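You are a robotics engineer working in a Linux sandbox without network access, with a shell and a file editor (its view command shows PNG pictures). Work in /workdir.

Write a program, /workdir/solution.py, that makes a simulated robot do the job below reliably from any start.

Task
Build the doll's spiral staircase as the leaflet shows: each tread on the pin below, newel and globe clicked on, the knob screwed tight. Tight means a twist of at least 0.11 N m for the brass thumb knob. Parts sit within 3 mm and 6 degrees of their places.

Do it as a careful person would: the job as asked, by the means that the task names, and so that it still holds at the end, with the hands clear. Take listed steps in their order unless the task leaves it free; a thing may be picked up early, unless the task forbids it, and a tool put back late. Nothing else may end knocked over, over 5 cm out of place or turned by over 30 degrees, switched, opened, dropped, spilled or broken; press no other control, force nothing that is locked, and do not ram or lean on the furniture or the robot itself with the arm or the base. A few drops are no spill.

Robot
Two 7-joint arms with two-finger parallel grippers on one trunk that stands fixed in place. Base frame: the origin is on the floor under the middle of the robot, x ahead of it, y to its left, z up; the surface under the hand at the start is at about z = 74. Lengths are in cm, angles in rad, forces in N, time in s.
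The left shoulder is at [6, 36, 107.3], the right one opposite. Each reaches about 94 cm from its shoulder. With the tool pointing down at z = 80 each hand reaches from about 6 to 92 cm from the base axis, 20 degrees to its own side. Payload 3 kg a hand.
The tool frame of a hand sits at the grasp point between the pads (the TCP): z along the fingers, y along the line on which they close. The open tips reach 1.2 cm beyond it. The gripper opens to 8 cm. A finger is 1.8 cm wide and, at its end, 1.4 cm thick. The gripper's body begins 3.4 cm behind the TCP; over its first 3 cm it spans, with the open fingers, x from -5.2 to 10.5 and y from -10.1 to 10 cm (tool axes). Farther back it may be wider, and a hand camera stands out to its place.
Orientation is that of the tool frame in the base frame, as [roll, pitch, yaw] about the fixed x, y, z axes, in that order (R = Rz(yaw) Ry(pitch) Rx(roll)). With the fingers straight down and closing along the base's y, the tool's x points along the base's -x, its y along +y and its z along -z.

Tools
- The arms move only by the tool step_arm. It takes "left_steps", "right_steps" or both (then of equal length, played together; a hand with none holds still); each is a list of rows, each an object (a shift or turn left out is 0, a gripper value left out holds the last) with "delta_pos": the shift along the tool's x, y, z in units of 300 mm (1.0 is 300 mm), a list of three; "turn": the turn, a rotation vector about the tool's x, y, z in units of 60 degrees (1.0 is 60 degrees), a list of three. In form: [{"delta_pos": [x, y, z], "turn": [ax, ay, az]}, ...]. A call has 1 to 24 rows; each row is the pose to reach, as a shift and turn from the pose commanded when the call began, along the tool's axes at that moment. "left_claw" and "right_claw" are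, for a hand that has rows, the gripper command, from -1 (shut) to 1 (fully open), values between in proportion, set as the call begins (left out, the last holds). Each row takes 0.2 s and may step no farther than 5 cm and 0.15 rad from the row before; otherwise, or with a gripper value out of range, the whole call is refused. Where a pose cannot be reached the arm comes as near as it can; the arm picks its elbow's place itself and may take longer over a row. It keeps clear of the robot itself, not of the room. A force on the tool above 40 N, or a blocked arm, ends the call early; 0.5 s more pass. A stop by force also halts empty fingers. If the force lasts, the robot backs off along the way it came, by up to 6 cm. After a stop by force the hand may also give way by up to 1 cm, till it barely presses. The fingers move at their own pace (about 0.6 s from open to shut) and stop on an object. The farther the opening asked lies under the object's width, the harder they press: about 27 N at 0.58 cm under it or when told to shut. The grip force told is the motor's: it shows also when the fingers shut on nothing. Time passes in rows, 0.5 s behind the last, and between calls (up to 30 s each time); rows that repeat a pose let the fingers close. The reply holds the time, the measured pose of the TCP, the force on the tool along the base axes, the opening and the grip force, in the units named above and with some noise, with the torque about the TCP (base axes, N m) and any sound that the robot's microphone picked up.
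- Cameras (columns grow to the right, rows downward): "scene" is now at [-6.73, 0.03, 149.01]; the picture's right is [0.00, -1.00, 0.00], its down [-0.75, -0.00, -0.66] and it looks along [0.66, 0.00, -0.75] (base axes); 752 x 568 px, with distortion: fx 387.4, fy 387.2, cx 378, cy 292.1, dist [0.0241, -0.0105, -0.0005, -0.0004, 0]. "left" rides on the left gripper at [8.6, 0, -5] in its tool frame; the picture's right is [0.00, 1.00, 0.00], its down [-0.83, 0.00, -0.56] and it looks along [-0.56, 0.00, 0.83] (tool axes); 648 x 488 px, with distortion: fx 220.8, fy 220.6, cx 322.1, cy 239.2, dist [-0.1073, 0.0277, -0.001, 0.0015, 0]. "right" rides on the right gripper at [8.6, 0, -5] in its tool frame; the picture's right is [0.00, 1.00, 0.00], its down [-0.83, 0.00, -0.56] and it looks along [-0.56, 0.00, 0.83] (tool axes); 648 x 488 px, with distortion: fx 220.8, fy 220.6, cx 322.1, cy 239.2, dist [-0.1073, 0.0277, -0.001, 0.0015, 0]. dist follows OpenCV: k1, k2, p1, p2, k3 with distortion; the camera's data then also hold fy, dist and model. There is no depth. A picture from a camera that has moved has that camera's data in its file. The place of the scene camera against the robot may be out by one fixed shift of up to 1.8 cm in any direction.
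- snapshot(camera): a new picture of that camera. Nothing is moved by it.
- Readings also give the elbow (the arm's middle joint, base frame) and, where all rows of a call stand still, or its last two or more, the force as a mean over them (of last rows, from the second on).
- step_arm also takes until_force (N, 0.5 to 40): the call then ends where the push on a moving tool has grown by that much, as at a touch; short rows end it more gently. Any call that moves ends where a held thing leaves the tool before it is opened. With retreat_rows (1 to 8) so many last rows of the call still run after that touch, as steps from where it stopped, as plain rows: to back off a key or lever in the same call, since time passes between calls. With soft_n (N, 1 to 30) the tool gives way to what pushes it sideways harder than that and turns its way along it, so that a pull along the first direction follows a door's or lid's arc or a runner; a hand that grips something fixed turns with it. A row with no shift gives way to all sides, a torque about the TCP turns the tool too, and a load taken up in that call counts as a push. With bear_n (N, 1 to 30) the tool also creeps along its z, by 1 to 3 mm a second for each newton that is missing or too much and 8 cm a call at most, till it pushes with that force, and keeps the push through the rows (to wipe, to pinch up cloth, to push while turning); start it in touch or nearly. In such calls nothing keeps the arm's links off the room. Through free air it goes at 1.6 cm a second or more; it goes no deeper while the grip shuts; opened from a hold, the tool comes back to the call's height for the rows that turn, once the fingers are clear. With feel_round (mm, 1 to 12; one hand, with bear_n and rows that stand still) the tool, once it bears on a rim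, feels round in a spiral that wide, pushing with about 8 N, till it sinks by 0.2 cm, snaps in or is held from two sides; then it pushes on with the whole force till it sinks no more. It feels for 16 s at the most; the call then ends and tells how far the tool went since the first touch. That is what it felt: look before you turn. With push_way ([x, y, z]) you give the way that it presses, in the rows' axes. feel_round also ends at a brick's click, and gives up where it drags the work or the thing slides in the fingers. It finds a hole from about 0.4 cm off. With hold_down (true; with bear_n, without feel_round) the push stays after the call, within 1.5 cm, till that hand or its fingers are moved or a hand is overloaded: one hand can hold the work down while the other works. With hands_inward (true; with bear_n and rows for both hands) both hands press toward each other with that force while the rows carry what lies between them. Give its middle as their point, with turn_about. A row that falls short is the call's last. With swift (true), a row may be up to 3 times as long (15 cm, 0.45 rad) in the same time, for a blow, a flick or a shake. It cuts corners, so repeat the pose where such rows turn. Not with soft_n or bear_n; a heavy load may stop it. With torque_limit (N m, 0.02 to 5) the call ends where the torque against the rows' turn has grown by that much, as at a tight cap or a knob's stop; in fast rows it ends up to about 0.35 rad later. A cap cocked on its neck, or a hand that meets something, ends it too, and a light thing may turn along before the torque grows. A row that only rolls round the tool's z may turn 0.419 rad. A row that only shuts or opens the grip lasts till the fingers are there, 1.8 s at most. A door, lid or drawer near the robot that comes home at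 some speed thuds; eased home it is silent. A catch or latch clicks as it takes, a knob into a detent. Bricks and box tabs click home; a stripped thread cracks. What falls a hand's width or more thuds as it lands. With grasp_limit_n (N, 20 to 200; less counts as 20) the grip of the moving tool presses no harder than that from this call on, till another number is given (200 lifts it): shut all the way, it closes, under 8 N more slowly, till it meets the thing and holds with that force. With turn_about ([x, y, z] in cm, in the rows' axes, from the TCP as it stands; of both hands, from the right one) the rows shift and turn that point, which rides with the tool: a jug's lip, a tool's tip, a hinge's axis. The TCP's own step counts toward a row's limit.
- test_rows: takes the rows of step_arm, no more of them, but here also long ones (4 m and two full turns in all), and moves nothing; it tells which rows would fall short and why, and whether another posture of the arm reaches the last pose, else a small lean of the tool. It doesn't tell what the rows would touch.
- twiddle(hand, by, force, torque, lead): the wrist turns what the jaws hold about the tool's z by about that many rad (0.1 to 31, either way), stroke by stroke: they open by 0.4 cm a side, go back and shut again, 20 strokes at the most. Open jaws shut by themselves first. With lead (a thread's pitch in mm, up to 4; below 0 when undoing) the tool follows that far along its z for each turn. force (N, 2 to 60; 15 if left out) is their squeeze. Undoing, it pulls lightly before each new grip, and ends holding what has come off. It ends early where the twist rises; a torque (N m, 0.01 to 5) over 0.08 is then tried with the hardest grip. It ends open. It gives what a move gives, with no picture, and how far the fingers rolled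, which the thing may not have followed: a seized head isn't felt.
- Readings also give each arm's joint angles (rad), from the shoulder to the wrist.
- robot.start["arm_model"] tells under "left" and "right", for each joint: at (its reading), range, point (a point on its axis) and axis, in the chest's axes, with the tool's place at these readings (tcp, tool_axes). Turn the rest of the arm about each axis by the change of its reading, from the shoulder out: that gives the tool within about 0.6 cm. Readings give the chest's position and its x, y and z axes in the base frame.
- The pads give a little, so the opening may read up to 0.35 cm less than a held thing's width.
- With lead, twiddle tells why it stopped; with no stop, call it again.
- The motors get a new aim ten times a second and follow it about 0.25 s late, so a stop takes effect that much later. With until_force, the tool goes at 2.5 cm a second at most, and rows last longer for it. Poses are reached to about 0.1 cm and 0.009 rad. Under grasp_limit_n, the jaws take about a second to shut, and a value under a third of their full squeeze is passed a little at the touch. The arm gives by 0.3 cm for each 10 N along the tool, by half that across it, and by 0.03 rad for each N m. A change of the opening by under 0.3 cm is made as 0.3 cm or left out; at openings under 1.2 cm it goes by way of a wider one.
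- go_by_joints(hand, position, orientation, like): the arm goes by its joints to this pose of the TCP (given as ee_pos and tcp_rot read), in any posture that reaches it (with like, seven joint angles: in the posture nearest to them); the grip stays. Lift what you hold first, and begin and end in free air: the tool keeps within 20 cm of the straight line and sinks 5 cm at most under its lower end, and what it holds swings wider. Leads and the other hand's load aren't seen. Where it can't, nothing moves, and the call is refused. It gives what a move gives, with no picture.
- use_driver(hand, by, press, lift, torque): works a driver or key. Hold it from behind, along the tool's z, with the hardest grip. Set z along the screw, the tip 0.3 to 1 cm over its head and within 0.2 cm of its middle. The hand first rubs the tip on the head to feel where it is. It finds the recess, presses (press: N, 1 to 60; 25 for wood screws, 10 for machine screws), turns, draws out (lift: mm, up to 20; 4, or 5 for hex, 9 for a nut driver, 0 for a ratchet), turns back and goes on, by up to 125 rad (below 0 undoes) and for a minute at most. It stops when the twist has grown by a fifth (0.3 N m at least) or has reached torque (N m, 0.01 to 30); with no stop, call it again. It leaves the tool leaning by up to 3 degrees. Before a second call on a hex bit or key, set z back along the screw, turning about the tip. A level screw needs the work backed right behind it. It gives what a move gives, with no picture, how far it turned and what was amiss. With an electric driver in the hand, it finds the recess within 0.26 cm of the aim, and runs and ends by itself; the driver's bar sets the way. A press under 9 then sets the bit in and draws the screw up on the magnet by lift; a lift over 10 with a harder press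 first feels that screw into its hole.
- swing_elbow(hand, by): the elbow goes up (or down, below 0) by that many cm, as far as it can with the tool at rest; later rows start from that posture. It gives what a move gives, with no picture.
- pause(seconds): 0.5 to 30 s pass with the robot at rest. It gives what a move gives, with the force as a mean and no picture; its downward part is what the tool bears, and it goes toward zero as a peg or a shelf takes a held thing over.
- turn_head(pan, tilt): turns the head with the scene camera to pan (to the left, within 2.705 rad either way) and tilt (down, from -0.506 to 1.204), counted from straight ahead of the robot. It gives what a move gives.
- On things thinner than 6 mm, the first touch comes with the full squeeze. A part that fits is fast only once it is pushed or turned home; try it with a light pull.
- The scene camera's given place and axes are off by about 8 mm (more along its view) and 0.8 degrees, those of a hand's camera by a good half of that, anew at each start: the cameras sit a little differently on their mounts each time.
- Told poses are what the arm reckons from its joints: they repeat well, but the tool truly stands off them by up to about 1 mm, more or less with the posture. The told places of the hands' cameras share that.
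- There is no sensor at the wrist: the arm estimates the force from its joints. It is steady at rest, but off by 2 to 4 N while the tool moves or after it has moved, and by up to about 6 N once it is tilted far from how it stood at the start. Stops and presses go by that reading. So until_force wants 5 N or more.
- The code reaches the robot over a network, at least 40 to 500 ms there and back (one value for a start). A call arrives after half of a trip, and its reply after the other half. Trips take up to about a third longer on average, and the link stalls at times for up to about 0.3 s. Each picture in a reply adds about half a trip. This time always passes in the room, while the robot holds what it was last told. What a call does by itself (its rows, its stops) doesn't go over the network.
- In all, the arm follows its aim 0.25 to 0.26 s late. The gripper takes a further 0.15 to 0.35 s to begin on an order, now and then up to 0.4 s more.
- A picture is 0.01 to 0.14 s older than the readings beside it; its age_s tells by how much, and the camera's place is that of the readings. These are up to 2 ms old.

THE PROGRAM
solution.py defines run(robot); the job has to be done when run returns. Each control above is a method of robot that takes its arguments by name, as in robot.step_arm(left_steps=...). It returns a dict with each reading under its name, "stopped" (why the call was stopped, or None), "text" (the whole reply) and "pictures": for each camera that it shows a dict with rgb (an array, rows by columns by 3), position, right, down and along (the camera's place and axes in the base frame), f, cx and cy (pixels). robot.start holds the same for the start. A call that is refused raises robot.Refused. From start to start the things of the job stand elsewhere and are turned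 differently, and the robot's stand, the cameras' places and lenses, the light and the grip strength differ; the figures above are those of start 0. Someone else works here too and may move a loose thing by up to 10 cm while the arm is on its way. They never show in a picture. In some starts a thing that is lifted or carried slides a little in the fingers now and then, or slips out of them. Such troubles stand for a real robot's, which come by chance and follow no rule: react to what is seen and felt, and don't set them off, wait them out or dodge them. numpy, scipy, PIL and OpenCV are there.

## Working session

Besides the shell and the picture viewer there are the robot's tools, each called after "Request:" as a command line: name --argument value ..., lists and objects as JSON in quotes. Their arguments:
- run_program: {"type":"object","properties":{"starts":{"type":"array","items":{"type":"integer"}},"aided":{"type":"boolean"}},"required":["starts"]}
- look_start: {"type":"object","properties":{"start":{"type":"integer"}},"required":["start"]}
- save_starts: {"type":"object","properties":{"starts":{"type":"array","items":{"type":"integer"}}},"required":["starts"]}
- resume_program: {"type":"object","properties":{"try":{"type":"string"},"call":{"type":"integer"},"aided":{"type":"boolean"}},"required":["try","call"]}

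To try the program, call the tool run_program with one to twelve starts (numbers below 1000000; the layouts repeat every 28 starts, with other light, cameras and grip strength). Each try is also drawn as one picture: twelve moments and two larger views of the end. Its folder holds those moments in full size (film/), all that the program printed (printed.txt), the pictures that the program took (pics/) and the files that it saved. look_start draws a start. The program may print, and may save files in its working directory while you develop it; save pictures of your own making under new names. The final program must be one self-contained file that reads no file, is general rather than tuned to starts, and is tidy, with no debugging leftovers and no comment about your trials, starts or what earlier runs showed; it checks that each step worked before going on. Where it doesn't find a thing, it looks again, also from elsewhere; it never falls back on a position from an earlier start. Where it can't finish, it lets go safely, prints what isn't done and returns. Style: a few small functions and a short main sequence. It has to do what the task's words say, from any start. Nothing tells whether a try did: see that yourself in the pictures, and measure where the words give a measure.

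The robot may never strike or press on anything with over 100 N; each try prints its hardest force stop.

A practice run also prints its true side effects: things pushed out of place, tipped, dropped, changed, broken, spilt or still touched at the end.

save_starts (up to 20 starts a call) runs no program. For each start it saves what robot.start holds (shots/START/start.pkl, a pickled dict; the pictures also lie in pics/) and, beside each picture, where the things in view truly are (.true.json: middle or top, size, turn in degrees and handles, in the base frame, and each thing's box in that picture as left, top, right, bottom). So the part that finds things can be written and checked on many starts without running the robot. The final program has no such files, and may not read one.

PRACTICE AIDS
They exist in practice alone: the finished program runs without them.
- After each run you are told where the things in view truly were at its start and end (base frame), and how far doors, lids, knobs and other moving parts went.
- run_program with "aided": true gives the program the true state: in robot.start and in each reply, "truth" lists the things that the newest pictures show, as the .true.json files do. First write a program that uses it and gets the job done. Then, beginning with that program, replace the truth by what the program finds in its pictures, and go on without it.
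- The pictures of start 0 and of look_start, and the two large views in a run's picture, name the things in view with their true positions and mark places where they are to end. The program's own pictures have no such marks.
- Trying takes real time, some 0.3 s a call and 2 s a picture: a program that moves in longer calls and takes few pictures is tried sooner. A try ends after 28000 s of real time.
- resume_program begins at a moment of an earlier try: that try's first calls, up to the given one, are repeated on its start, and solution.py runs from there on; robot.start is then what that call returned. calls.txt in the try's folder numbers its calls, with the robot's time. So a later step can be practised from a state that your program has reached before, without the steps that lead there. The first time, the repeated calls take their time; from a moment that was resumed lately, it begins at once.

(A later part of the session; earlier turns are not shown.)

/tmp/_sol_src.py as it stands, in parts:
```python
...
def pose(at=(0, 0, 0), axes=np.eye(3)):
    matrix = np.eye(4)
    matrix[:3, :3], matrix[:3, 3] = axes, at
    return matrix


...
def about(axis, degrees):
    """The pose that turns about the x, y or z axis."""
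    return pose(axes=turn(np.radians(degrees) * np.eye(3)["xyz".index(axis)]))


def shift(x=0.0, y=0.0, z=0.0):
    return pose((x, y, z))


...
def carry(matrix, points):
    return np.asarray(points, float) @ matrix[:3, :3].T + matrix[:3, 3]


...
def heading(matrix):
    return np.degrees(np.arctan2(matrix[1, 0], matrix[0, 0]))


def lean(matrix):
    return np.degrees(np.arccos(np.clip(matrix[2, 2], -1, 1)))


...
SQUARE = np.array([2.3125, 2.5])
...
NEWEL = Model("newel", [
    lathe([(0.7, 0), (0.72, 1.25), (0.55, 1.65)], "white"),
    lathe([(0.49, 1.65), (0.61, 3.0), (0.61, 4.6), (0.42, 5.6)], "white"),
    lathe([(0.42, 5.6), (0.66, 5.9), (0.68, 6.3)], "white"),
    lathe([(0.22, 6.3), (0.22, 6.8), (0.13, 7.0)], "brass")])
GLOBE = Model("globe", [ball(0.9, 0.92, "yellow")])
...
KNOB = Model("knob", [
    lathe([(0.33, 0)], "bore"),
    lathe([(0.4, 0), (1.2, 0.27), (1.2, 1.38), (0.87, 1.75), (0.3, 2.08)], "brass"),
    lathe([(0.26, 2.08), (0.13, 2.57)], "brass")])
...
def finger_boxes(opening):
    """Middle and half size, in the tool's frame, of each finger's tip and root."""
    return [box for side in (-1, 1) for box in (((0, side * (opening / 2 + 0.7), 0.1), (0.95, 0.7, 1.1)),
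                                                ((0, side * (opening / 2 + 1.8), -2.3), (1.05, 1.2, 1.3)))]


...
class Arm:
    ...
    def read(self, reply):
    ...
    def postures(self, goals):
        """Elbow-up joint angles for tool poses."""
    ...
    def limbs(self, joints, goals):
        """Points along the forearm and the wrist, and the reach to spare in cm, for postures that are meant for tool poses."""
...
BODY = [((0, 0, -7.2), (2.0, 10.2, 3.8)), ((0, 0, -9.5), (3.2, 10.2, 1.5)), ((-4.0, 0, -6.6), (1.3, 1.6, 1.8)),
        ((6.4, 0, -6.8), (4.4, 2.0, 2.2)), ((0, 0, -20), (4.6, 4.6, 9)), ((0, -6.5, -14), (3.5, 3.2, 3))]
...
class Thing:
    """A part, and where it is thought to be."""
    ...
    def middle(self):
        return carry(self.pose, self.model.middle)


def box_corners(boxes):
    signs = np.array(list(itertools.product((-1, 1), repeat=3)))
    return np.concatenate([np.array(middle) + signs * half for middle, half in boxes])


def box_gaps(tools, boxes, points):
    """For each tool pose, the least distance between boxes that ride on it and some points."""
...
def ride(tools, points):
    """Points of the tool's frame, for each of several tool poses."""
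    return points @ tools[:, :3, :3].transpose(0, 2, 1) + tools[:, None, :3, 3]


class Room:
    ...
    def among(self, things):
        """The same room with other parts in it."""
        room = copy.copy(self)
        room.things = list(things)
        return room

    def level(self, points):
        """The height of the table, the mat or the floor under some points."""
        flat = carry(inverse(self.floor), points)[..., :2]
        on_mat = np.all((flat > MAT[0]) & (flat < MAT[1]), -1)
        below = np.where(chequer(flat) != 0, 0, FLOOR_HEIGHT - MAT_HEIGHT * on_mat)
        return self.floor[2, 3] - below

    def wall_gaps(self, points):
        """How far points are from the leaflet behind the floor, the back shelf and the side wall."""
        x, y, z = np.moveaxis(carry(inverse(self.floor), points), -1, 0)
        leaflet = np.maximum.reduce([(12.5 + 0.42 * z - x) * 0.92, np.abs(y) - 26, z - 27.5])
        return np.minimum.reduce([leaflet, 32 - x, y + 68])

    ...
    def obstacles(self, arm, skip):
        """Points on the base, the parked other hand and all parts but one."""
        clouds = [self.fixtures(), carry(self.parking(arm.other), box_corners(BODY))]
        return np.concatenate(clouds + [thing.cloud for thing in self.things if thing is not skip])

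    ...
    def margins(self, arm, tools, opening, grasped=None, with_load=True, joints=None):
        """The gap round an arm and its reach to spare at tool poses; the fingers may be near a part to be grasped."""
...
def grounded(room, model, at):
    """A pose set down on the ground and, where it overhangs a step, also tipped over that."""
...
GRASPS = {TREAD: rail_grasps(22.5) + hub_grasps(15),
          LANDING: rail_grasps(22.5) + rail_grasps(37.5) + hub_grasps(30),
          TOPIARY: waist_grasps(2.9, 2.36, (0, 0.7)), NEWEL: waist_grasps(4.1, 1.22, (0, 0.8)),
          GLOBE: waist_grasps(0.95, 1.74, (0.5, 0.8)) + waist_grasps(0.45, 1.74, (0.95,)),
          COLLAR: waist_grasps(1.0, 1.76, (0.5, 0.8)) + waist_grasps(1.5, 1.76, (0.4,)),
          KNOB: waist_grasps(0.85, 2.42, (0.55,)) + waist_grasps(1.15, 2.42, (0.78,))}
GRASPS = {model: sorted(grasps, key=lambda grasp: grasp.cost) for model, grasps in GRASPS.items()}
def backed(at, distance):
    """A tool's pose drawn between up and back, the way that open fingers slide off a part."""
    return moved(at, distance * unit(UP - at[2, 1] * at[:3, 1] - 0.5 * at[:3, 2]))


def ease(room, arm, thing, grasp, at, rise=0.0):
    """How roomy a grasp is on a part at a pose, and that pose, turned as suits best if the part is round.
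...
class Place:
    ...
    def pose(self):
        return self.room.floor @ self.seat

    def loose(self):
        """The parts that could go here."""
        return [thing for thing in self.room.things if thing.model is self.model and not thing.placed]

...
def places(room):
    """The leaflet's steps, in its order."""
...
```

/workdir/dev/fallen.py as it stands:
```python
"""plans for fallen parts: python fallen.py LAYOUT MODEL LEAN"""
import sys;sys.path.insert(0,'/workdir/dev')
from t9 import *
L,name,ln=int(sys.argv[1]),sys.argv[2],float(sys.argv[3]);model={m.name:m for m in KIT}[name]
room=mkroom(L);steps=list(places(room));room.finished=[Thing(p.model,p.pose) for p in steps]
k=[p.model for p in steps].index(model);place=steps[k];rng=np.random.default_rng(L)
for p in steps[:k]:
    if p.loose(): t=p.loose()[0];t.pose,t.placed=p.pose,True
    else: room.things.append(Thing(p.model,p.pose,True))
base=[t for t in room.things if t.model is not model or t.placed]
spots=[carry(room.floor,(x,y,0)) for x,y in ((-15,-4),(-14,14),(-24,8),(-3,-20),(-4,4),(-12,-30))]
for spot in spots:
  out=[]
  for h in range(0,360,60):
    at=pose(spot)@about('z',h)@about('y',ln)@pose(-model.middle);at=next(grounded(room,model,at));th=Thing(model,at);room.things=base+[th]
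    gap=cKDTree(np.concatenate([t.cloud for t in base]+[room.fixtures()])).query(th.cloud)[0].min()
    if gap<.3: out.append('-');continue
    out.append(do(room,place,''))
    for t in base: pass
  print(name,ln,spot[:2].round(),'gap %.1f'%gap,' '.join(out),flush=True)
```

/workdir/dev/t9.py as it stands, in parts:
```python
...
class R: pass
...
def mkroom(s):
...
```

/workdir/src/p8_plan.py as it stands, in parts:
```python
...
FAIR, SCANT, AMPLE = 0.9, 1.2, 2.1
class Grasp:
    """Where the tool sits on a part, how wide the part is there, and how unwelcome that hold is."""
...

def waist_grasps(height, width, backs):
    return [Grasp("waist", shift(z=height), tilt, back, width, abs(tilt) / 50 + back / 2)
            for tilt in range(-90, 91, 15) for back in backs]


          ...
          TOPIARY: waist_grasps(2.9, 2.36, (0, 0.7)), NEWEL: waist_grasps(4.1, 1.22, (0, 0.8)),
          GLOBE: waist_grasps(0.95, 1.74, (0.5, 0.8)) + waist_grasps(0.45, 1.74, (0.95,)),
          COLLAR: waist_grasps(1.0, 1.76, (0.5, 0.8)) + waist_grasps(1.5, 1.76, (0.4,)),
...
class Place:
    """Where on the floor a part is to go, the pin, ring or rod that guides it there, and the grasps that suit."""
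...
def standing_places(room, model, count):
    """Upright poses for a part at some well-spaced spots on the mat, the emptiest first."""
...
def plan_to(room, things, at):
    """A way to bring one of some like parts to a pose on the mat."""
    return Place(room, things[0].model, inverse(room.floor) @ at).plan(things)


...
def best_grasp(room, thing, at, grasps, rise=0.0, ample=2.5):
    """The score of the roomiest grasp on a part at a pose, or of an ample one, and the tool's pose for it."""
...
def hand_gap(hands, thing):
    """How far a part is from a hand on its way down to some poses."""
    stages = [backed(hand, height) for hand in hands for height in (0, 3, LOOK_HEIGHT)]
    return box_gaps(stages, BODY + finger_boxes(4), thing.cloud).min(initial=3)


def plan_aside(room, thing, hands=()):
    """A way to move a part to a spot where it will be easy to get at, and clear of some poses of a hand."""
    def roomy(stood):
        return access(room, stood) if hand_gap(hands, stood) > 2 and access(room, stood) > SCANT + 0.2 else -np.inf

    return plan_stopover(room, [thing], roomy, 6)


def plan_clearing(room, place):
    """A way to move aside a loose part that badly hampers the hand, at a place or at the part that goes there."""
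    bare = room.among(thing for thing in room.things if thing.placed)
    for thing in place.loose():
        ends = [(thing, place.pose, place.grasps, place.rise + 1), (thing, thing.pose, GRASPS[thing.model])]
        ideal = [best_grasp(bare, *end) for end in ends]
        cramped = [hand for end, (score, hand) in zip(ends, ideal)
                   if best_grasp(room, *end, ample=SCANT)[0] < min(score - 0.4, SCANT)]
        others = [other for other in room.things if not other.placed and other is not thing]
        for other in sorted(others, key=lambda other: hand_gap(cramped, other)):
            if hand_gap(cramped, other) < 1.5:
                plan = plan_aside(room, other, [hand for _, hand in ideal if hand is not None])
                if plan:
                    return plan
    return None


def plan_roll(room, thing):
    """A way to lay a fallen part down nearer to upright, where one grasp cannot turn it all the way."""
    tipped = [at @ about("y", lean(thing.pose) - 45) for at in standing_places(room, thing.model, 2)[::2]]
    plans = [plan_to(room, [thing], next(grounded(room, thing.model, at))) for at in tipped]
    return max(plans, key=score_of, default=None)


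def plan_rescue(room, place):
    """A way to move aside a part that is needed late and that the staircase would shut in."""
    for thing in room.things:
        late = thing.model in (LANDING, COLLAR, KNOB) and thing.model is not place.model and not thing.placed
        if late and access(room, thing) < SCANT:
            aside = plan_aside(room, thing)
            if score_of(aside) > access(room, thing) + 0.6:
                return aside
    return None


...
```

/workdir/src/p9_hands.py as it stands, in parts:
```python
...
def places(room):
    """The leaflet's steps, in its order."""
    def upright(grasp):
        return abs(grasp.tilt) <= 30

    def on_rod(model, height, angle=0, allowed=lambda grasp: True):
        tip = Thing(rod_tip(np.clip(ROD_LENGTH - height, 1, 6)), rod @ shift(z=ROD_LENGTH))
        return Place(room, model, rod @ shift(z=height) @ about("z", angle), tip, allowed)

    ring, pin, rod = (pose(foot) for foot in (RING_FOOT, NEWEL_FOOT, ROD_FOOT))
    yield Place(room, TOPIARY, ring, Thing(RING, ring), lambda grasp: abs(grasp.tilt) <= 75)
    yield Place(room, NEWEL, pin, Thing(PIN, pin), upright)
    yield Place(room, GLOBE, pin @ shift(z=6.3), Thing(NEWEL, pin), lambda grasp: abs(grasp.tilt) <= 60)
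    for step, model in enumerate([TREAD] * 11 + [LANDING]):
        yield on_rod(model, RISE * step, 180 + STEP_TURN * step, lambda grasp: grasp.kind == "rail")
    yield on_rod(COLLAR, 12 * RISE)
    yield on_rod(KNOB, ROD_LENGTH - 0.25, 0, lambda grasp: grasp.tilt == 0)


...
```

```bash
cd /workdir && cat > /tmp/k8.py <<'E'
import sys;sys.path.insert(0,'/workdir/dev')
from t9 import *
room=mkroom(2);steps=list(places(room));room.finished=[Thing(p.model,p.pose) for p in steps];model=GLOBE;place=steps[2]
for p in steps[:2]: t=p.loose()[0];t.pose,t.placed=p.pose,True
at=next(grounded(room,model,pose(carry(room.floor,(-15,-4,0)))@about('z',float(sys.argv[1]))@about('y',95)@pose(-model.middle)));th=Thing(model,at);room.things.append(th)
for g in GRASPS[GLOBE]:
    if abs(g.tilt)<45: continue
    o=[]
    for arm in room.arms:
        o+=[ease(room,arm,th,g,th.pose)[0],ease(room,arm,th,g,place.pose,place.rise+1)[0]]
    ts=np.array([at@about('z',a)@g.pose for a in range(0,360,15)]);t=ts[ts[:,2,2].argmin()][None]
    tips=ride(t,box_corners(finger_boxes(g.opening)));body=ride(t,box_corners(BODY))
    print(g.tilt,g.pose[:3,3].round(2),'%.2f'%g.cost,np.round(o,1),'tilt %.0f tips %.2f body %.2f'%(np.degrees(np.arccos(-t[0,2,2])),(tips[...,2]-room.level(tips)).min(),(body[...,2]-room.level(body)).min()))
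E
python /tmp/k8.py 0
```

```text
-45 [0.35 0.   1.3 ] 1.15 [-inf  2.2 -inf  1.9] tilt 50 tips -0.39 body -1.27
45 [-0.35  0.    1.3 ] 1.15 [-inf  2.2 -inf  2.3] tilt 50 tips -0.39 body -5.61
-45 [0.57 0.   1.52] 1.30 [-inf  2.3 -inf  2.2] tilt 50 tips -0.20 body -1.08
45 [-0.57  0.    1.52] 1.30 [-inf  2.3 -inf  2.3] tilt 50 tips -0.20 body -5.42
-45 [0.67 0.   1.12] 1.38 [-inf  2.2 -inf  2.2] tilt 50 tips -0.06 body -0.94
45 [-0.67  0.    1.12] 1.38 [-inf  2.3 -inf  2.3] tilt 50 tips -0.06 body -5.28
-60 [0.43 0.   1.2 ] 1.45 [-inf  2.2 -inf  1.6] tilt 35 tips -0.33 body 0.69
60 [-0.43  0.    1.2 ] 1.45 [-inf  2.2 -inf  2.2] tilt 35 tips -0.33 body -2.63
-60 [0.69 0.   1.35] 1.60 [-inf  2.2 -inf  1.7] tilt 35 tips -0.09 body 0.93
60 [-0.69  0.    1.35] 1.60 [-inf  2.3 -inf  2.2] tilt 35 tips -0.09 body -2.39
-60 [0.82 0.   0.93] 1.67 [-inf  2.2 -inf -inf] tilt 35 tips 0.08 body 1.10
60 [-0.82  0.    0.93] 1.67 [-inf  2.2 -inf  2.2] tilt 35 tips 0.08 body -2.22
-75 [0.48 0.   1.08] 1.75 [-inf -inf -inf -inf] tilt 20 tips -0.20 body 2.55
75 [-0.48  0.    1.08] 1.75 [-inf  2.2 -inf  2.2] tilt 20 tips -0.20 body 0.48
-75 [0.77 0.   1.16] 1.90 [-inf -inf -inf -inf] tilt 20 tips 0.08 body 2.83
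75 [-0.77  0.    1.16] 1.90 [-inf  2.2 -inf  2.2] tilt 20 tips 0.08 body 0.77
-75 [0.92 0.   0.7 ] 1.98 [-inf -inf -inf -inf] tilt 20 tips 0.27 body 3.02
75 [-0.92  0.    0.7 ] 1.98 [-inf  2.2 -inf  2.2] tilt 20 tips 0.27 body 0.95
-90 [0.5  0.   0.95] 2.05 [-inf -inf -inf -inf] tilt 5 tips 0.00 body 4.20
90 [-0.5   0.    0.95] 2.05 [-inf  2.2 -inf  2.2] tilt 5 tips 0.00 body 3.52
-90 [0.8  0.   0.95] 2.20 [-inf -inf -inf -inf] tilt 5 tips 0.30 body 4.50
90 [-0.8   0.    0.95] 2.20 [-inf  2.2 -inf  2.2] tilt 5 tips 0.30 body 3.82
-90 [0.95 0.   0.45] 2.27 [-inf -inf -inf -inf] tilt 5 tips 0.50 body 4.99
90 [-0.95  0.    0.45] 2.27 [-inf  2.2 -inf  2.2] tilt 5 tips 0.50 body 4.02
```

```bash
cd /workdir && python - <<'E'
s=open('src/p8_plan.py').read()
s=s.replace('''def waist_grasps(height, width, backs):
    return [Grasp("waist", shift(z=height), tilt, back, width, abs(tilt) / 50 + back / 2)
            for tilt in range(-90, 91, 15) for back in backs]
''','''def waist_grasps(height, width, backs, tilts=range(-90, 91, 15)):
    return [Grasp("waist", shift(z=height), tilt, back, width, min(abs(tilt) / 50, 0.6 + abs(tilt) / 150) + back / 2)
            for tilt in tilts for back in backs]
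''')
s=s.replace("waist_grasps(0.45, 1.74, (0.95,))","waist_grasps(0.35, 1.74, (0.95,), (-67, -60, -45, 60, 75))")
a=s.index('def plan_clearing');b=s.index('def plan_roll')
s=s[:a]+'''def plan_clearing(room, place):
    """A way to move aside a loose part that badly hampers the hand, at a place or at the part that goes there."""
    bare = room.among(thing for thing in room.things if thing.placed)
    for thing in place.loose():
        direct = Place(bare, place.model, place.seat, place.guide, place.grasps.__contains__).plan([thing])
        ends = [(thing, place.pose, [direct.grasp] if direct else place.grasps, place.rise + 1),
                (thing, thing.pose, [direct.grasp] if direct else GRASPS[thing.model])]
        ideal = [best_grasp(bare, *end) for end in ends]
        cramped = [hand for end, (score, hand) in zip(ends, ideal)
                   if best_grasp(room, *end, ample=SCANT)[0] < min(score - 0.4, SCANT)]
        others = [other for other in room.things if not other.placed and other is not thing]
        for other in sorted(others, key=lambda other: hand_gap(cramped, other)):
            if hand_gap(cramped, other) < 1.5:
                plan = plan_aside(room, other, [hand for _, hand in ideal if hand is not None])
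                if plan:
                    return plan
    return None


'''+s[b:]
open('src/p8_plan.py','w').write(s)
s=open('src/p9_hands.py').read()
s=s.replace('''Thing(NEWEL, pin), lambda grasp: abs(grasp.tilt) <= 60)''','''Thing(NEWEL, pin))''')
open('src/p9_hands.py','w').write(s)
s=open('dev/fallen.py').read()
s=s.replace("th=Thing(model,at);room.things=base+[th]","th=Thing(model,at);room.things=[Thing(t.model,t.pose,t.placed) for t in base]+[th]").replace("range(0,360,60)","range(10,360,90)")
open('dev/fallen.py','w').write(s)
E
(export OMP_NUM_THREADS=1; timeout 500 python dev/fallen.py 2 globe 98 > /tmp/ka.txt 2>&1 & timeout 500 python dev/fallen.py 14 globe 102 > /tmp/kb.txt 2>&1; wait); cat /tmp/ka.txt /tmp/kb.txt
```

```text
globe 98.0 [50. -2.] gap 2.0 :(tre2.1r30)0.7l90 :0.6l90 :(tre2.1r30)0.7r75 :(tre2.1r30)0.7r75
globe 98.0 [51. 16.] gap 3.9 :(tre2.1r30)0.7l75 :(tre2.1r15)(tre2.1r30)0.7l75 :(tre2.1r15)(col1.6l0)0.7r75 :0.6r90
globe 98.0 [41. 10.] gap 7.5 :0.7r90 :NONE :0.7r90 :NONE
globe 98.0 [ 62. -18.] gap 0.1 - - - -
globe 98.0 [61.  6.] gap 2.5 :NONE :NONE :NONE :NONE
globe 98.0 [ 53. -28.] gap 0.1 - - - -
globe 102.0 [60. -7.] gap 4.4 :0.7l90 :0.2l90 :(tre2.1l30)0.7l75 :(tre2.1l30)0.6r90
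globe 102.0 [61. 11.] gap 1.0 :(tre2.1l30)0.7l90 :(tre2.1l30)0.7l90 :(tre2.1l30)(kno1.6r0)0.7r75 :(tre2.1l30)0.7r90
globe 102.0 [51.  5.] gap 2.3 :(col1.6l0)0.6l90 :NONE :0.7l90 :NONE
globe 102.0 [ 72. -23.] gap 1.8 :(tre2.1r30)(tre2.1r30)0.6r90 :(tre2.1r30)(tre2.1r30)0.2r90 :(tre2.1r30)(tre2.1r30)0.4r90 :(tre2.1r30)(tre2.1r30)0.6r90
globe 102.0 [71.  1.] gap 2.4 :NONE :NONE :NONE :NONE
globe 102.0 [ 63. -33.] gap 1.2 :(tre2.1r30)(tre2.1r30)(tre2.1r30)0.6r90 :(tre2.1r30)(tre2.1r30)0.3r90 :(tre2.1r45)0.6r90 :(tre2.1r30)(tre2.1r30)0.7r75
```

```bash
cd /workdir && python - <<'E'
s=open('src/p8_plan.py').read()
a=s.index('def plan_roll');b=s.index('def plan_rescue')
s=s[:a]+'''def plan_roll(room, thing):
    """A way to lay a fallen part on its side at a roomier spot, its top toward the robot, to be stood up from there."""
    lying = [at @ about("y", min(lean(thing.pose), 95)) for at in standing_places(room, thing.model, 2)]
    plans = [plan_to(room, [thing], next(grounded(room, thing.model, at))) for at in lying if at[0, 2] < -0.5]
    return max(plans, key=score_of, default=None)


'''+s[b:]
open('src/p8_plan.py','w').write(s)
s=open('dev/fallen.py').read()
s=s.replace("for spot in spots:","for spot in spots[::int(os.environ.get('EVERY',1))]:")
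open('dev/fallen.py','w').write(s)
E
(export OMP_NUM_THREADS=1 EVERY=2; (timeout 200 python dev/fallen.py 2 globe 98; timeout 300 python dev/fallen.py 5 topiary 90;timeout 100 python dev/fallen.py 5 collar 90) > /tmp/ka.txt 2>&1 & (timeout 250 python dev/fallen.py 8 newel 90; timeout 150 python dev/fallen.py 8 knob 90;  timeout 150 python dev/fallen.py 8 knob 130) > /tmp/kb.txt 2>&1; wait); cat /tmp/ka.txt /tmp/kb.txt
```

```text
globe 98.0 [50. -2.] gap 2.0 :(tre2.1r30)0.7l90 :0.6l90 :(tre2.1r30)0.7r75 :(tre2.1r30)0.7r75
globe 98.0 [41. 10.] gap 7.5 :0.7r90 :NONE :0.7r90 :NONE
globe 98.0 [61.  6.] gap 2.5 :NONE :NONE :NONE :NONE
topiary 90.0 [55. -7.] gap 0.4 :(new1.6l0)(top0.3r90)(col1.6r0)(tre2.1l30)0.3l-45 :(new1.6l0)(tre2.1l30)(top0.7l60)1.6l0 :(kno1.6l0)(new1.6l0)(tre2.1r-15)0.3l-45 :(tre2.1l30)-0.0r60
topiary 90.0 [46.  5.] gap 1.3 :(tre2.1l30)(col1.6l0)(new1.6r0)(top1.4r-60)-0.2l60 :NONE :(tre2.1l30)0.3l-45 :NONE
topiary 90.0 [66.  1.] gap 3.4 :NONE :(tre2.1l30)(top1.4l60)1.6l0 :(new1.6r0)(top1.4r60)1.6l0 :NONE
collar 90.0 [55. -7.] gap 4.8 :(col1.1l-90)0.3r-75 :NONE :0.5r75 :NONE
collar 90.0 [46.  5.] gap 12.0 :0.5r75 :NONE :0.5r-75 :NONE
newel 90.0 [45. -7.] gap 0.9 - :(tre2.1r30)(kno1.6l0)(new1.1r-90)(new1.1l-90)(new1.1l-90)(new1.1l-90)LOOP - :(kno0.9l45)(new0.4l-90)(new0.6r-90)(new0.6r-90)(new0.6r-90)(new0.6r-90)LOOP
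newel 90.0 [36.  5.] gap 6.9 :(new1.5l75)2.7l0 :NONE :(new1.5r75)2.7l0 :NONE
newel 90.0 [56.  1.] gap 2.5 :NONE :(new0.1r-90)(new0.6r-90)(new0.6r-90)(new0.6r-90)(new0.6r-90)(new0.6r-90)LOOP :NONE :NONE
knob 90.0 [45. -7.] gap 4.6 :(kno1.2l-90)(kno1.1r-75)(kno1.1r-60)(kno1.1r-60)(kno1.1r-60)(kno1.1r-60)LOOP :NONE :(kno1.3l-45)(kno1.1r-75)(kno1.1r-60)(kno1.1r-60)(kno1.1r-60)(kno1.1r-60)LOOP :NONE
knob 130.0 [45. -7.] gap 4.6 :NONE :NONE :(kno0.6l-90)(kno1.0r-75)(kno1.1r-75)(kno0.8r-75)(kno1.1r-75)(kno0.8r-75)LOOP :NONE
knob 130.0 [36.  5.] gap 13.6 :(kno0.3l-90)(kno1.0r-75)(kno1.1r-75)(kno0.8r-75)(kno1.1r-75)(kno0.8r-75)LOOP :NONE :(kno0.5r-90)(kno1.0r-75)(kno1.1r-75)(kno0.8r-75)(kno1.1r-75)(kno0.8r-75)LOOP :NONE
```

```bash
cd /workdir && grep -h SUMMARY runs/028*/printed.txt runs/031*/printed.txt | cut -c1-420; cat > /tmp/k9.py <<'E'
import sys;sys.path.insert(0,'/workdir/dev')
from t9 import *
room=mkroom(2);steps=list(places(room));room.finished=[Thing(p.model,p.pose) for p in steps];model=GLOBE;place=steps[2]
for p in steps[:2]: t=p.loose()[0];t.pose,t.placed=p.pose,True
for xy,h in (((-24,8),100),((-4,4),10)):
  at=next(grounded(room,model,pose(carry(room.floor,(*xy,0)))@about('z',h)@about('y',98)@pose(-model.middle)));th=Thing(model,at)
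  bare=room.among([t for t in room.things if t.placed]+[th])
  for g in GRASPS[GLOBE]:
    if abs(g.tilt)<60: continue
    o=[]
    for arm in room.arms:
        o+=[ease(bare,arm,th,g,th.pose)[0],ease(room,arm,th,g,th.pose)[0],ease(room,arm,th,g,place.pose,place.rise+1)[0]]
    ts=np.array([at@about('z',a)@g.pose for a in range(0,360,15)]);t=ts[ts[:,2,2].argmin()][None]
    tips=ride(t,box_corners(finger_boxes(g.opening)));body=ride(t,box_corners(BODY))
    print(g.tilt,'%.2f'%g.cost,np.round(o,1),'tilt %.0f tips %.2f body %.2f'%(np.degrees(np.arccos(-t[0,2,2])),(tips[...,2]-room.level(tips)).min(),(body[...,2]-room.level(body)).min()),np.round(bare.among(bare.things[:-1]).margins(room.arms[0],t,g.opening),1).ravel())
E
python /tmp/k9.py
```

```text
SUMMARY t 2131.9 calls 898 | c168 the right arm refused a move (row 1 steps farther than a row can; nothing moved) | c220 no clear way for the right arm | c307 the left arm fell short on its way (out of reach) | c387 the left arm fell short on its way (out of reach) | c441 the left arm fell short on its way (out of reach)
SUMMARY t 1769.4 calls 651 | c268 the right arm fell short on its way (out of reach)
SUMMARY t 833.9 calls 329 | c296 the right arm fell short on its way (out of reach) | c303 the right arm fell short on its way (out of reach) | c311 the right arm fell short on its way (stopped in row 5 (right hand): the arm was blocked (upper arm on something outside); the commanded pose is now the measured one) | c314 the right arm fell short on its way (stopped in row 4 (right hand): the arm was blocked (forearm o
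SUMMARY t 2104.6 calls 716 | c112 the globe is not where it should be
SUMMARY t 1906.4 calls 911 | c326 the tread is not where it should be | c513 refused go_by_joints | c673 the tread has slipped out of the fingers | c712 the fingers cannot get at the tread | c751 the fingers cannot get at the tread | c790 the fingers cannot get at the tread | c830 the fingers cannot get at the tread | c869 the fingers cannot get at the tread | c908 the fingers cannot get at the tread | c908 the tread
SUMMARY t 1498.5 calls 684 | c57 the topiary has slipped out of the fingers | c184 the fingers cannot get at the topiary | c313 the globe is not where it should be | c391 the globe does not click on | c402 the globe is not where it should be | c465 the knob is not where it should be | c535 the knob is not where it should be | c582 the globe is not where it should be | c633 the globe is not where it should be | c681 t
SUMMARY t 1069.6 calls 599 | c113 the topiary does not go down into its place | c235 the topiary does not go down into its place | c354 the topiary does not go down into its place | c476 the topiary does not go down into its place | c481 the topiary has slipped out of the fingers | c518 the fingers cannot get at the topiary | c556 the fingers cannot get at the topiary | c596 the fingers cannot get at the topiary | c5
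SUMMARY t 1723.5 calls 805 | c612 the landing does not go down into its place | c782 the knob is not screwed down tight | c791 the knob is not screwed down tight | c800 the knob is not screwed down tight | c802 the knob could not be screwed tight
SUMMARY t 770.1 calls 346 | c343 the topiary could not be put in its place
SUMMARY t 1253.8 calls 616 | c156 the globe does not click on | c237 the globe does not show in the fingers | c249 the globe is not where it should be | c309 the globe does not come up freely | c396 the globe does not click on | c474 the globe does not come up freely | c485 the globe is not where it should be | c543 the globe does not come up freely | c612 the globe is not where it should be | c612 the globe could no
SUMMARY t 1447.5 calls 653 | c139 the globe does not click on | c222 the globe does not click on | c236 the globe is not where it should be | c305 the globe does not click on | c385 the globe does not click on | c399 the globe is not where it should be | c474 the globe does not click on | c561 the globe does not click on | c640 the globe does not click on | c640 the globe could not be put in its place
SUMMARY t 1714.2 calls 774 | c111 the globe is not where it should be | c221 the right arm fell short on its way (out of reach) | c437 refused go_by_joints | c439 refused go_by_joints | c441 refused go_by_joints | c442 refused go_by_joints | c443 refused go_by_joints | c444 refused go_by_joints | c445 refused go_by_joints | c446 refused go_by_joints | c447 refused go_by_joints | c448 refused go_by_joints | c510 refus
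-60 1.25 [-inf -inf  2.2 -inf -inf  1.6] tilt 38 tips -1.23 body 1.72 [-10.3   7.5]
60 1.25 [-inf -inf  2.2 -inf -inf  2.2] tilt 38 tips -1.23 body -1.83 [-10.3   7.5]
-75 1.35 [-inf -inf -inf -inf -inf -inf] tilt 23 tips -1.11 body 2.71 [-9.3  2. ]
75 1.35 [-inf -inf  2.2 -inf -inf  2.2] tilt 23 tips -1.11 body 1.28 [-9.3  2. ]
-60 1.40 [-inf -inf  2.2 -inf -inf  1.7] tilt 38 tips -1.00 body 1.95 [-8.4  7.4]
60 1.40 [-inf -inf  2.3 -inf -inf  2.2] tilt 38 tips -1.00 body -1.59 [-8.4  7.4]
-90 1.45 [-inf -inf -inf -inf -inf -inf] tilt 8 tips -0.92 body 3.49 [-7.8 -4.7]
90 1.45 [-inf -inf  2.2 -inf -inf  2.2] tilt 8 tips -0.92 body 3.49 [-7.8  5.1]
-60 1.48 [-inf -inf  2.2 -inf -inf -inf] tilt 38 tips -0.79 body 2.16 [-6.7  7.5]
60 1.48 [-inf -inf  2.2 -inf -inf  2.2] tilt 38 tips -0.79 body -1.39 [-6.7  7.5]
-75 1.50 [-inf -inf -inf -inf -inf -inf] tilt 23 tips -0.83 body 2.99 [-7.1  2. ]
75 1.50 [-inf -inf  2.2 -inf -inf  2.2] tilt 23 tips -0.83 body 1.56 [-7.1  2. ]
-67 1.52 [-inf -inf -inf -inf -inf -inf] tilt 31 tips -0.72 body 2.69 [-6.1  8. ]
75 1.58 [-inf -inf  2.2 -inf -inf  2.2] tilt 23 tips -0.61 body 1.78 [-5.3  2.5]
-90 1.60 [-inf -inf -inf -inf -inf -inf] tilt 8 tips -0.62 body 3.79 [-5.4 -4.6]
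90 1.60 [-inf -inf  2.2 -inf -inf  2.2] tilt 8 tips -0.62 body 3.79 [-5.4  5. ]
-60 1.25 [-inf -inf  2.2 -inf -inf  1.6] tilt 38 tips -0.33 body 1.72 [-3.1  5. ]
60 1.25 [-inf -inf  2.2 -inf -inf  2.2] tilt 38 tips -0.33 body -1.83 [-3.1  5. ]
-75 1.35 [-inf -inf -inf -inf -inf -inf] tilt 23 tips -0.21 body 3.61 [-2.1 10. ]
75 1.35 [-inf -inf  2.2 -inf -inf  2.2] tilt 23 tips -0.21 body 1.28 [-2.1 10. ]
-60 1.40 [-inf -inf  2.2 -inf -inf  1.7] tilt 38 tips -0.10 body 1.95 [-2.5  4.9]
60 1.40 [-inf -inf  2.3 -inf -inf  2.2] tilt 38 tips -0.10 body -1.59 [-2.5  4.9]
-90 1.45 [-inf -inf -inf -inf -inf -inf] tilt 8 tips -0.02 body 4.39 [-0.6 13.2]
90 1.45 [-inf -inf  2.2 -inf -inf  2.2] tilt 8 tips -0.02 body 4.35 [-0.6 13.2]
-60 1.48 [-inf -inf  2.2 -inf -inf -inf] tilt 38 tips 0.11 body 2.16 [-2.4  5.4]
60 1.48 [-inf -inf  2.2 -inf -inf  2.2] tilt 38 tips 0.11 body -1.39 [-2.4  5.4]
-75 1.50 [-inf -inf -inf -inf -inf -inf] tilt 23 tips 0.07 body 3.89 [ 0. 10.]
75 1.50 [-inf -inf  2.2 -inf -inf  2.2] tilt 23 tips 0.07 body 1.56 [0.  9.9]
-67 1.52 [-inf -inf -inf -inf -inf -inf] tilt 31 tips 0.18 body 3.09 [-1.   7.7]
75 1.58 [-inf -inf  2.2 -inf -inf  2.2] tilt 23 tips 0.29 body 1.78 [ 0.  10.4]
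-90 1.60 [-inf -inf -inf -inf -inf -inf] tilt 8 tips 0.28 body 4.69 [ 0.  13.3]
90 1.60 [-inf -inf  2.2 -inf -inf  2.2] tilt 8 tips 0.28 body 4.65 [ 0.  13.3]
```

```bash
cd /workdir && for r in 031_start40:673 031_start42:57 031_start48:481; do d=runs/${r%:*}; n=${r#*:}; echo == $r; sed -n "$((n-5)),$((n+1))p" $d/calls.txt | cut -c1-200; python - <<E
for l in open('$d/joints.txt'):
    r=eval(l)
    if $n-5<=r[0]<=$n: print(r[0],r[1][0],r[2][0])
E
grep -A6 "TROUBLE c$n" $d/printed.txt | cut -c1-330; done
```

```text
== 031_start40:673
668 1449.0 s snapshot
669 1451.7 s step_arm
670 1452.9 s step_arm
671 1455.3 s step_arm
672 1458.0 s step_arm
673 1458.8 s step_arm
674 1459.6 s step_arm
668 [83.45, 24.07, 84.8] [68.1, -53.89, 108.07]
670 [83.66, 23.68, 81.88] [68.1, -53.89, 108.07]
671 [83.67, 23.67, 81.88] [68.1, -53.89, 108.08]
672 [83.63, 23.64, 84.86] [68.11, -53.88, 108.07]
673 [83.56, 23.61, 107.66] [68.11, -53.89, 108.07]
   TROUBLE c673 the tread has slipped out of the fingers
the tread has slipped out of the fingers; looking again
STOCK c712 lacks [] col[63.2, 3.7, 76.0] kno[62.9, -12.0, 76.3] lan[81.3, -48.6, 78.5]L9 tre[98.2, 31.7, 77.8]
   TROUBLE c712 the fingers cannot get at the tread
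the fingers cannot get at the tread; looking again
STOCK c751 lacks [] col[63.2, 3.7, 76.0] kno[62.9, -12.1, 76.3] lan[81.2, -48.6, 78.5]L9 tre[98.2, 31.6, 77.8]
   TROUBLE c751 the fingers cannot get at the tread
== 031_start42:57
52 127.6 s step_arm
53 127.7 s snapshot
54 130.4 s step_arm
55 131.7 s step_arm
56 134.1 s step_arm
57 135.9 s step_arm
58 136.7 s step_arm
52 [63.57, 5.53, 81.68] [68.04, -49.05, 108.04]
54 [63.33, 5.53, 78.66] [68.05, -49.05, 108.03]
55 [63.32, 5.53, 78.66] [68.04, -49.05, 108.03]
56 [63.35, 5.51, 81.62] [68.04, -49.05, 108.03]
57 [63.43, 5.54, 88.54] [68.05, -49.04, 108.03]
   TROUBLE c57 the topiary has slipped out of the fingers
the topiary has slipped out of the fingers; looking again
STOCK c98 lacks [] new[58.8, -3.6, 78.5] top[60.7, 5.9, 76.2]L91 kno[53.0, 12.1, 75.0]L134 col[55.1, 3.6, 76.0] tre[79.0, 15.9, 78.7] tre[59.4, 16.0, 78.8] tre[62.0, -38.6, 78.7] tre[69.1, -22.4, 78.7] tre[77.9, 31.6, 78.7] tre[73.4, -32.7, 78.7] tre[58.1, -13.8, 78.7] tre[79.2, -21.3, 78.7] tre[57.4, 26.7, 78.7] tre[66.7, 38.3,
PLAN c98 topiary z0.0 STOPOVER collar left waist 15 score 1.60 from [55.1  3.6 75. ] lean 0 (20s)
   SWING 102 off [-0.03  0.    0.03 -0.   -0.01 -0.    0.01] q2 0.28 dt 2.0
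   SWING 103 off [-0.03 -0.    0.03  0.   -0.01 -0.01  0.  ] q2 0.34 dt 2.1
   SWING 104 off [-0.03  0.    0.03  0.   -0.02 -0.    0.02] q2 0.42 dt 2.1
== 031_start48:481
476 806.8 s snapshot
477 807.9 s step_arm
478 808.7 s step_arm
479 811.1 s step_arm
480 814.3 s step_arm
481 816.5 s go_by_joints
482 819.3 s go_by_joints
477 [68.05, 33.01, 108.04] [82.03, -5.02, 81.59]
478 [68.05, 33.01, 108.04] [82.03, -5.02, 81.59]
479 [68.05, 33.01, 108.04] [82.0, -4.98, 84.57]
480 [68.05, 33.01, 108.04] [82.04, -4.94, 104.34]
481 [68.05, 32.9, 108.02] [81.59, -13.18, 104.23]
   TROUBLE c481 the topiary has slipped out of the fingers
   SWING 482 off [-0.01 -0.    0.01  0.    0.   -0.    0.  ] q2 0.35 dt 2.8
STOCK c518 lacks [] new[58.9, -13.6, 78.5] kno[58.4, -6.0, 76.3] col[63.8, -22.0, 76.0] top[88.1, -15.8, 75.3]L89 tre[69.3, -31.6, 78.7] tre[67.4, 8.2, 78.7] tre[70.6, 17.8, 78.8] lan[79.5, -46.8, 78.7] tre[55.8, -33.8, 78.7] tre[85.0, 18.3, 78.7] tre[79.1, 6.0, 78.7] tre[55.0, 13.6, 78.7] tre[80.0, -30.2, 78.7] tre[55.2, -0.3, 
   TROUBLE c518 the fingers cannot get at the topiary
the fingers cannot get at the topiary; looking again
STOCK c556 lacks [] new[58.9, -13.6, 78.5] kno[58.4, -6.0, 76.3] col[63.8, -22.0, 76.0] top[88.0, -15.8, 75.3]L89 tre[69.3, -31.6, 78.7] tre[67.4, 8.2, 78.7] tre[70.6, 17.8, 78.7] tre[55.9, -33.8, 78.7] tre[79.1, 6.0, 78.7] lan[79.5, -46.8, 78.7] tre[55.0, 13.6, 78.7] tre[85.1, 18.3, 78.7] tre[62.7, -46.2, 78.7] tre[55.2, -0.2, 
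   TROUBLE c556 the fingers cannot get at the topiary
```

```bash
cd /workdir && cat > /tmp/k10.py <<'E'
import sys;sys.path.insert(0,'/workdir/dev')
from t9 import *
room=mkroom(17);steps=list(places(room));room.finished=[Thing(p.model,p.pose) for p in steps]
th=[t for t in room.things if t.model is KNOB][0];print(th.pose[:3,3],[(t.model.name,t.middle.round()) for t in room.things if np.linalg.norm(t.middle-th.middle)<16])
def parts(room,arm,tools,opening):
    tools,fingers=np.array(tools),finger_boxes(opening);points=room.obstacles(arm,None);links,spare=arm.limbs(arm.postures(tools),tools)
    tips,body=ride(tools,box_corners(fingers)),ride(tools,box_corners(BODY));tree=cKDTree(points)
    return np.array([box_gaps(tools,BODY+fingers,points),8*(tips[...,2]-room.level(tips)-.05).min(1),(body[...,2]-room.level(body)).min(1),room.wall_gaps(np.concatenate([tips,body],1)).min(1),room.wall_gaps(links).min(1)-6,tree.query(links)[0].min(1)-6,spare]).T
bare=room.among([]);R=[]
for arm in room.arms:
  for h,back in ((.85,.55),(1.15,.78),(1.3,.7)):
    for tilt in range(-50,51,5):
      for lat in (0,):
        g=Grasp('w',shift(z=h),tilt,back,2.42,0);ts=[th.pose@about('z',a)@g.pose for a in range(0,360,5)]
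        for op in (4.12,3.2):
          P=np.min([parts(bare,arm,[backed(t,d) for t in ts],op) for d in (0,3)],0)
          for t,p in zip(ts,P): R.append((min(p[:6].min(),p[6]),arm.hand,h,tilt,round(heading(t)),op,p.round(1)))
for r in sorted(R,key=lambda r:-r[0])[:25]: print('%.2f'%r[0],*r[1:])
E
python /tmp/k10.py
```

```text
[84.5  4.8 74.9] [('tread', array([78., 13., 79.])), ('knob', array([84.,  5., 76.]))]
0.12 left 1.3 40 35 4.12 [ 0.1  2.1  0.7  0.2 16.1  3.8  0.5]
0.12 left 1.3 40 35 3.2 [ 0.1  2.1  0.7  0.2 16.1  3.8  0.5]
0.12 right 1.3 40 35 4.12 [ 0.1  2.1  0.7  0.2 15.6  0.9  0.9]
0.12 right 1.3 40 35 3.2 [ 0.1  2.1  0.7  0.2 15.6  0.9  0.9]
0.10 left 1.3 30 30 4.12 [ 0.1  2.7  2.   0.4 15.3  5.   0.5]
0.10 left 1.3 30 30 3.2 [ 0.1  2.7  2.   0.4 15.3  5.   0.5]
0.10 left 1.3 50 -30 3.2 [ 0.1  1.1  0.8  1.1 17.1  5.   0.3]
0.08 left 1.15 50 -30 3.2 [ 0.1  0.3  0.7  1.1 17.1  5.   0.3]
0.04 left 1.3 45 -30 3.2 [ 0.   1.3  1.4  1.  16.8  6.   1.4]
0.03 left 1.3 35 30 4.12 [ 0.   2.4  1.4  0.7 15.9  5.   0.9]
0.03 left 1.3 35 30 3.2 [ 0.   2.4  1.4  0.7 15.9  5.   0.9]
0.03 right 1.3 35 30 4.12 [ 0.   2.4  1.4  0.7 15.5  1.1  0.5]
0.03 right 1.3 35 30 3.2 [ 0.   2.4  1.4  0.7 15.5  1.1  0.5]
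0.03 left 1.3 45 35 4.12 [ 0.   1.8  0.   0.5 16.5  3.9  0.7]
0.03 left 1.3 45 35 3.2 [ 0.   1.8  0.   0.5 16.5  3.9  0.7]
0.03 right 1.3 45 35 4.12 [ 0.   1.8  0.   0.5 16.   1.5  1.2]
0.03 right 1.3 45 35 3.2 [ 0.   1.8  0.   0.5 16.   1.5  1.2]
0.03 left 1.15 40 35 4.12 [ 0.   1.3  0.6  0.3 16.1  3.8  0.5]
0.03 left 1.15 40 35 3.2 [ 0.   1.3  0.6  0.3 16.1  3.8  0.5]
0.03 right 1.15 40 35 4.12 [ 0.   1.3  0.6  0.3 15.7  0.9  0.9]
0.03 right 1.15 40 35 3.2 [ 0.   1.3  0.6  0.3 15.7  0.9  0.9]
0.02 left 1.15 30 30 4.12 [ 0.   2.1  1.9  0.4 15.3  5.   0.5]
0.02 left 1.15 30 30 3.2 [ 0.   2.1  1.9  0.4 15.3  5.   0.5]
0.01 left 1.15 45 -30 3.2 [ 0.   0.6  1.3  1.  16.8  5.9  1.4]
0.00 left 1.15 -30 165 3.2 [ 0.   2.1  0.4  1.4 15.8  7.7  3.5]
```

```bash
cd /workdir && cat >> /tmp/k10.py <<'E'
print()
R=[];a=np.linspace(-4,4,200);rim=carry(room.floor,np.array([p for x in a for b in (-4,4) for p in ((x,b,0),(b,x,0))])*[*SQUARE,0]);rim=np.concatenate([rim-[0,0,z] for z in (0,.4,.8,1.2)]);rim=rim[np.linalg.norm(rim-th.middle,axis=1)<8]
for arm in room.arms[:1]:
  for h,back in ((.85,.55),(1.15,.78),(1.3,.7)):
    for tilt in range(-45,51,5):
      for dx in (-.5,0,.5):
       for op,dy in ((3.1,0),(3.6,.35),(3.6,-.35),(4.12,0),(5,0),(6,0)):
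          g=Grasp('w',shift(z=h),tilt,back,2.42,0);ts=np.array([th.pose@about('z',a)@g.pose@shift(dx,dy) for a in (range(-50,61,5) if tilt>=0 else range(130,241,5))])
          P=np.min([parts(bare,arm,[backed(t,d) for t in ts],op) for d in (0,3)],0);P[:,0]=np.minimum(box_gaps(ts,finger_boxes(op)+BODY,rim),np.maximum(P[:,0],.3))
          for t,p in zip(ts,P): R.append((min(p[:6].min(),p[6]),arm.hand,h,tilt,round(heading(t)),op,dx,dy,p.round(2)))
for r in sorted(R,key=lambda r:-r[0])[:25]: print('%.2f'%r[0],*r[1:])
E
python /tmp/k10.py | tail -26; ls shots/17/pics
```

```text
-12.83 left 1.3 30 55 3.6 -0.5 -0.35 [  0.3    0.74   1.76  -2.28  12.85   2.12 -12.83]
-12.83 left 1.3 -30 -125 3.6 0.5 0.35 [  0.3    0.74  -1.16  -2.28  12.85   2.12 -12.83]
-12.85 left 1.3 30 55 3.6 0 -0.35 [  0.3    2.74   2.01  -2.41  12.72   2.27 -12.85]
-12.86 left 1.3 -30 -125 3.6 0 0.35 [  0.3    2.74  -0.91  -2.41  12.72   2.27 -12.86]
-12.87 left 1.15 30 55 3.6 -0.5 -0.35 [  0.3    0.09   1.68  -2.29  12.84   2.04 -12.87]
-12.87 left 1.15 -30 -125 3.6 0.5 0.35 [  0.3    0.09  -1.24  -2.29  12.84   2.04 -12.87]
-12.88 left 1.3 30 55 3.6 0.5 -0.35 [  0.3    4.74   2.26  -2.54  12.6    2.41 -12.88]
-12.89 left 1.15 30 55 3.6 0 -0.35 [  0.3    2.09   1.93  -2.42  12.72   2.19 -12.89]
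-12.89 left 1.3 -30 -125 3.6 -0.5 0.35 [  0.3    4.74  -0.66  -2.54  12.6    2.41 -12.89]
-12.89 left 1.15 -30 -125 3.6 0 0.35 [  0.3    2.09  -0.99  -2.42  12.72   2.19 -12.89]
-12.90 left 1.3 35 55 3.6 0.5 -0.35 [  0.3    4.66   1.65  -2.32  12.84   1.48 -12.9 ]
-12.91 left 1.3 -35 -125 3.6 -0.5 0.35 [  0.3    4.66  -1.67  -2.32  12.84   1.48 -12.91]
-12.91 left 1.3 25 55 3.6 -0.5 -0.35 [  0.3    1.47   2.43  -2.46  12.58   3.06 -12.91]
-12.92 left 1.15 30 55 3.6 0.5 -0.35 [  0.3    4.09   2.18  -2.55  12.59   2.33 -12.92]
-12.92 left 1.3 -25 -125 3.6 0.5 0.35 [  0.3    1.47  -0.07  -2.46  12.58   3.06 -12.92]
-12.92 left 1.15 -30 -125 3.6 -0.5 0.35 [  0.3    4.09  -0.74  -2.55  12.59   2.33 -12.92]
-12.94 left 1.3 35 55 3.6 0 -0.35 [  0.3    2.36   1.37  -2.22  12.94   1.31 -12.94]
-12.94 left 1.15 35 55 3.6 0.5 -0.35 [  0.3    3.98   1.57  -2.33  12.84   1.4  -12.94]
-12.95 left 1.15 25 55 3.6 -0.5 -0.35 [  0.3    0.85   2.36  -2.47  12.57   2.98 -12.95]
-12.95 left 1.3 -35 -125 3.6 0 0.35 [  0.3    2.36  -1.95  -2.22  12.94   1.31 -12.95]
-12.95 left 1.15 -35 -125 3.6 -0.5 0.35 [  0.3    3.98  -1.75  -2.33  12.84   1.4  -12.95]
-12.95 left 1.15 -25 -125 3.6 0.5 0.35 [  0.3    0.85  -0.15  -2.47  12.57   2.98 -12.95]
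-12.98 left 1.15 35 55 3.6 0 -0.35 [  0.3    1.69   1.28  -2.22  12.94   1.23 -12.98]
-12.99 left 1.15 -35 -125 3.6 0 0.35 [  0.3    1.69  -2.04  -2.22  12.94   1.23 -12.99]
-12.99 left 1.3 35 55 3.6 -0.5 -0.35 [  0.3    0.07   1.08  -2.11  13.04   1.13 -12.99]
000_left.json
000_left.png
000_left.true.json
000_right.json
000_right.png
000_right.true.json
000_scene.json
000_scene.png
000_scene.true.json
```

```bash
cd /workdir && sed -i "s/ts=np.array(\[th.pose@about/ts=np.array([pose(th.pose[:3,3])@about/" /tmp/k10.py && python /tmp/k10.py | tail -26
```

```text
0.53 left 1.3 35 30 3.6 0.5 -0.35 [ 0.53  4.66  1.65  0.65 15.87  5.38  1.03]
0.49 left 1.3 35 30 3.1 0.5 0 [ 0.53  4.66  1.65  0.49 15.73  5.02  0.77]
0.49 left 1.3 35 30 4.12 0.5 0 [ 0.53  4.66  1.65  0.49 15.73  5.02  0.77]
0.46 left 1.3 40 30 3.1 0.5 0 [ 0.46  4.62  1.03  0.8  16.29  5.05  1.1 ]
0.46 left 1.3 40 30 3.6 0.5 0.35 [ 0.46  4.62  1.03  0.53 16.15  4.7   0.85]
0.46 left 1.3 40 30 3.6 0.5 -0.35 [ 0.46  4.62  1.03  0.85 16.43  5.4   1.36]
0.46 left 1.3 40 30 4.12 0.5 0 [ 0.46  4.62  1.03  0.57 16.29  5.05  1.1 ]
0.45 left 1.15 35 30 3.1 0.5 0 [ 0.45  3.98  1.57  0.5  15.73  5.02  0.78]
0.45 left 1.15 35 30 3.6 0.5 -0.35 [ 0.45  3.98  1.57  0.66 15.87  5.38  1.03]
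0.45 left 1.15 35 30 4.12 0.5 0 [ 0.45  3.98  1.57  0.49 15.73  5.02  0.78]
0.41 left 1.3 30 25 3.6 0.5 -0.35 [ 0.41  4.74  2.26  0.45 15.41  6.39  1.08]
0.40 left 1.3 40 25 6 0.5 0 [ 0.41  4.62  1.03  0.4  16.55  5.85  1.7 ]
0.39 left 1.3 45 35 3.6 0.5 -0.35 [ 0.4   4.63  0.39  0.55 16.59  4.17  0.9 ]
0.38 left 1.3 45 30 5 0.5 0 [ 0.38  4.63  0.39  0.46 16.78  5.12  1.34]
0.38 left 1.3 45 30 3.1 0.5 0 [ 0.38  4.63  0.39  0.89 16.78  5.12  1.34]
0.38 left 1.3 45 30 3.6 0.5 0.35 [ 0.38  4.63  0.39  0.62 16.64  4.79  1.09]
0.38 left 1.3 45 30 3.6 0.5 -0.35 [ 0.38  4.63  0.39  0.94 16.92  5.3   1.59]
0.38 left 1.3 45 30 4.12 0.5 0 [ 0.38  4.63  0.39  0.66 16.78  5.12  1.34]
0.37 left 1.3 40 30 5 0.5 0 [ 0.46  4.62  1.03  0.37 16.29  5.05  1.1 ]
0.36 left 1.3 45 35 3.1 0.5 0 [ 0.4   4.63  0.39  0.36 16.43  3.83  0.64]
0.36 left 1.3 45 35 4.12 0.5 0 [ 0.4   4.63  0.39  0.36 16.43  3.83  0.64]
0.36 left 1.15 40 30 5 0.5 0 [ 0.36  3.91  0.94  0.37 16.3   5.05  1.11]
0.36 left 1.15 40 30 3.1 0.5 0 [ 0.36  3.91  0.94  0.81 16.3   5.05  1.11]
0.36 left 1.15 40 30 3.6 0.5 0.35 [ 0.36  3.91  0.94  0.53 16.16  4.7   0.86]
0.36 left 1.15 40 30 3.6 0.5 -0.35 [ 0.36  3.91  0.94  0.86 16.44  5.4   1.36]
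```

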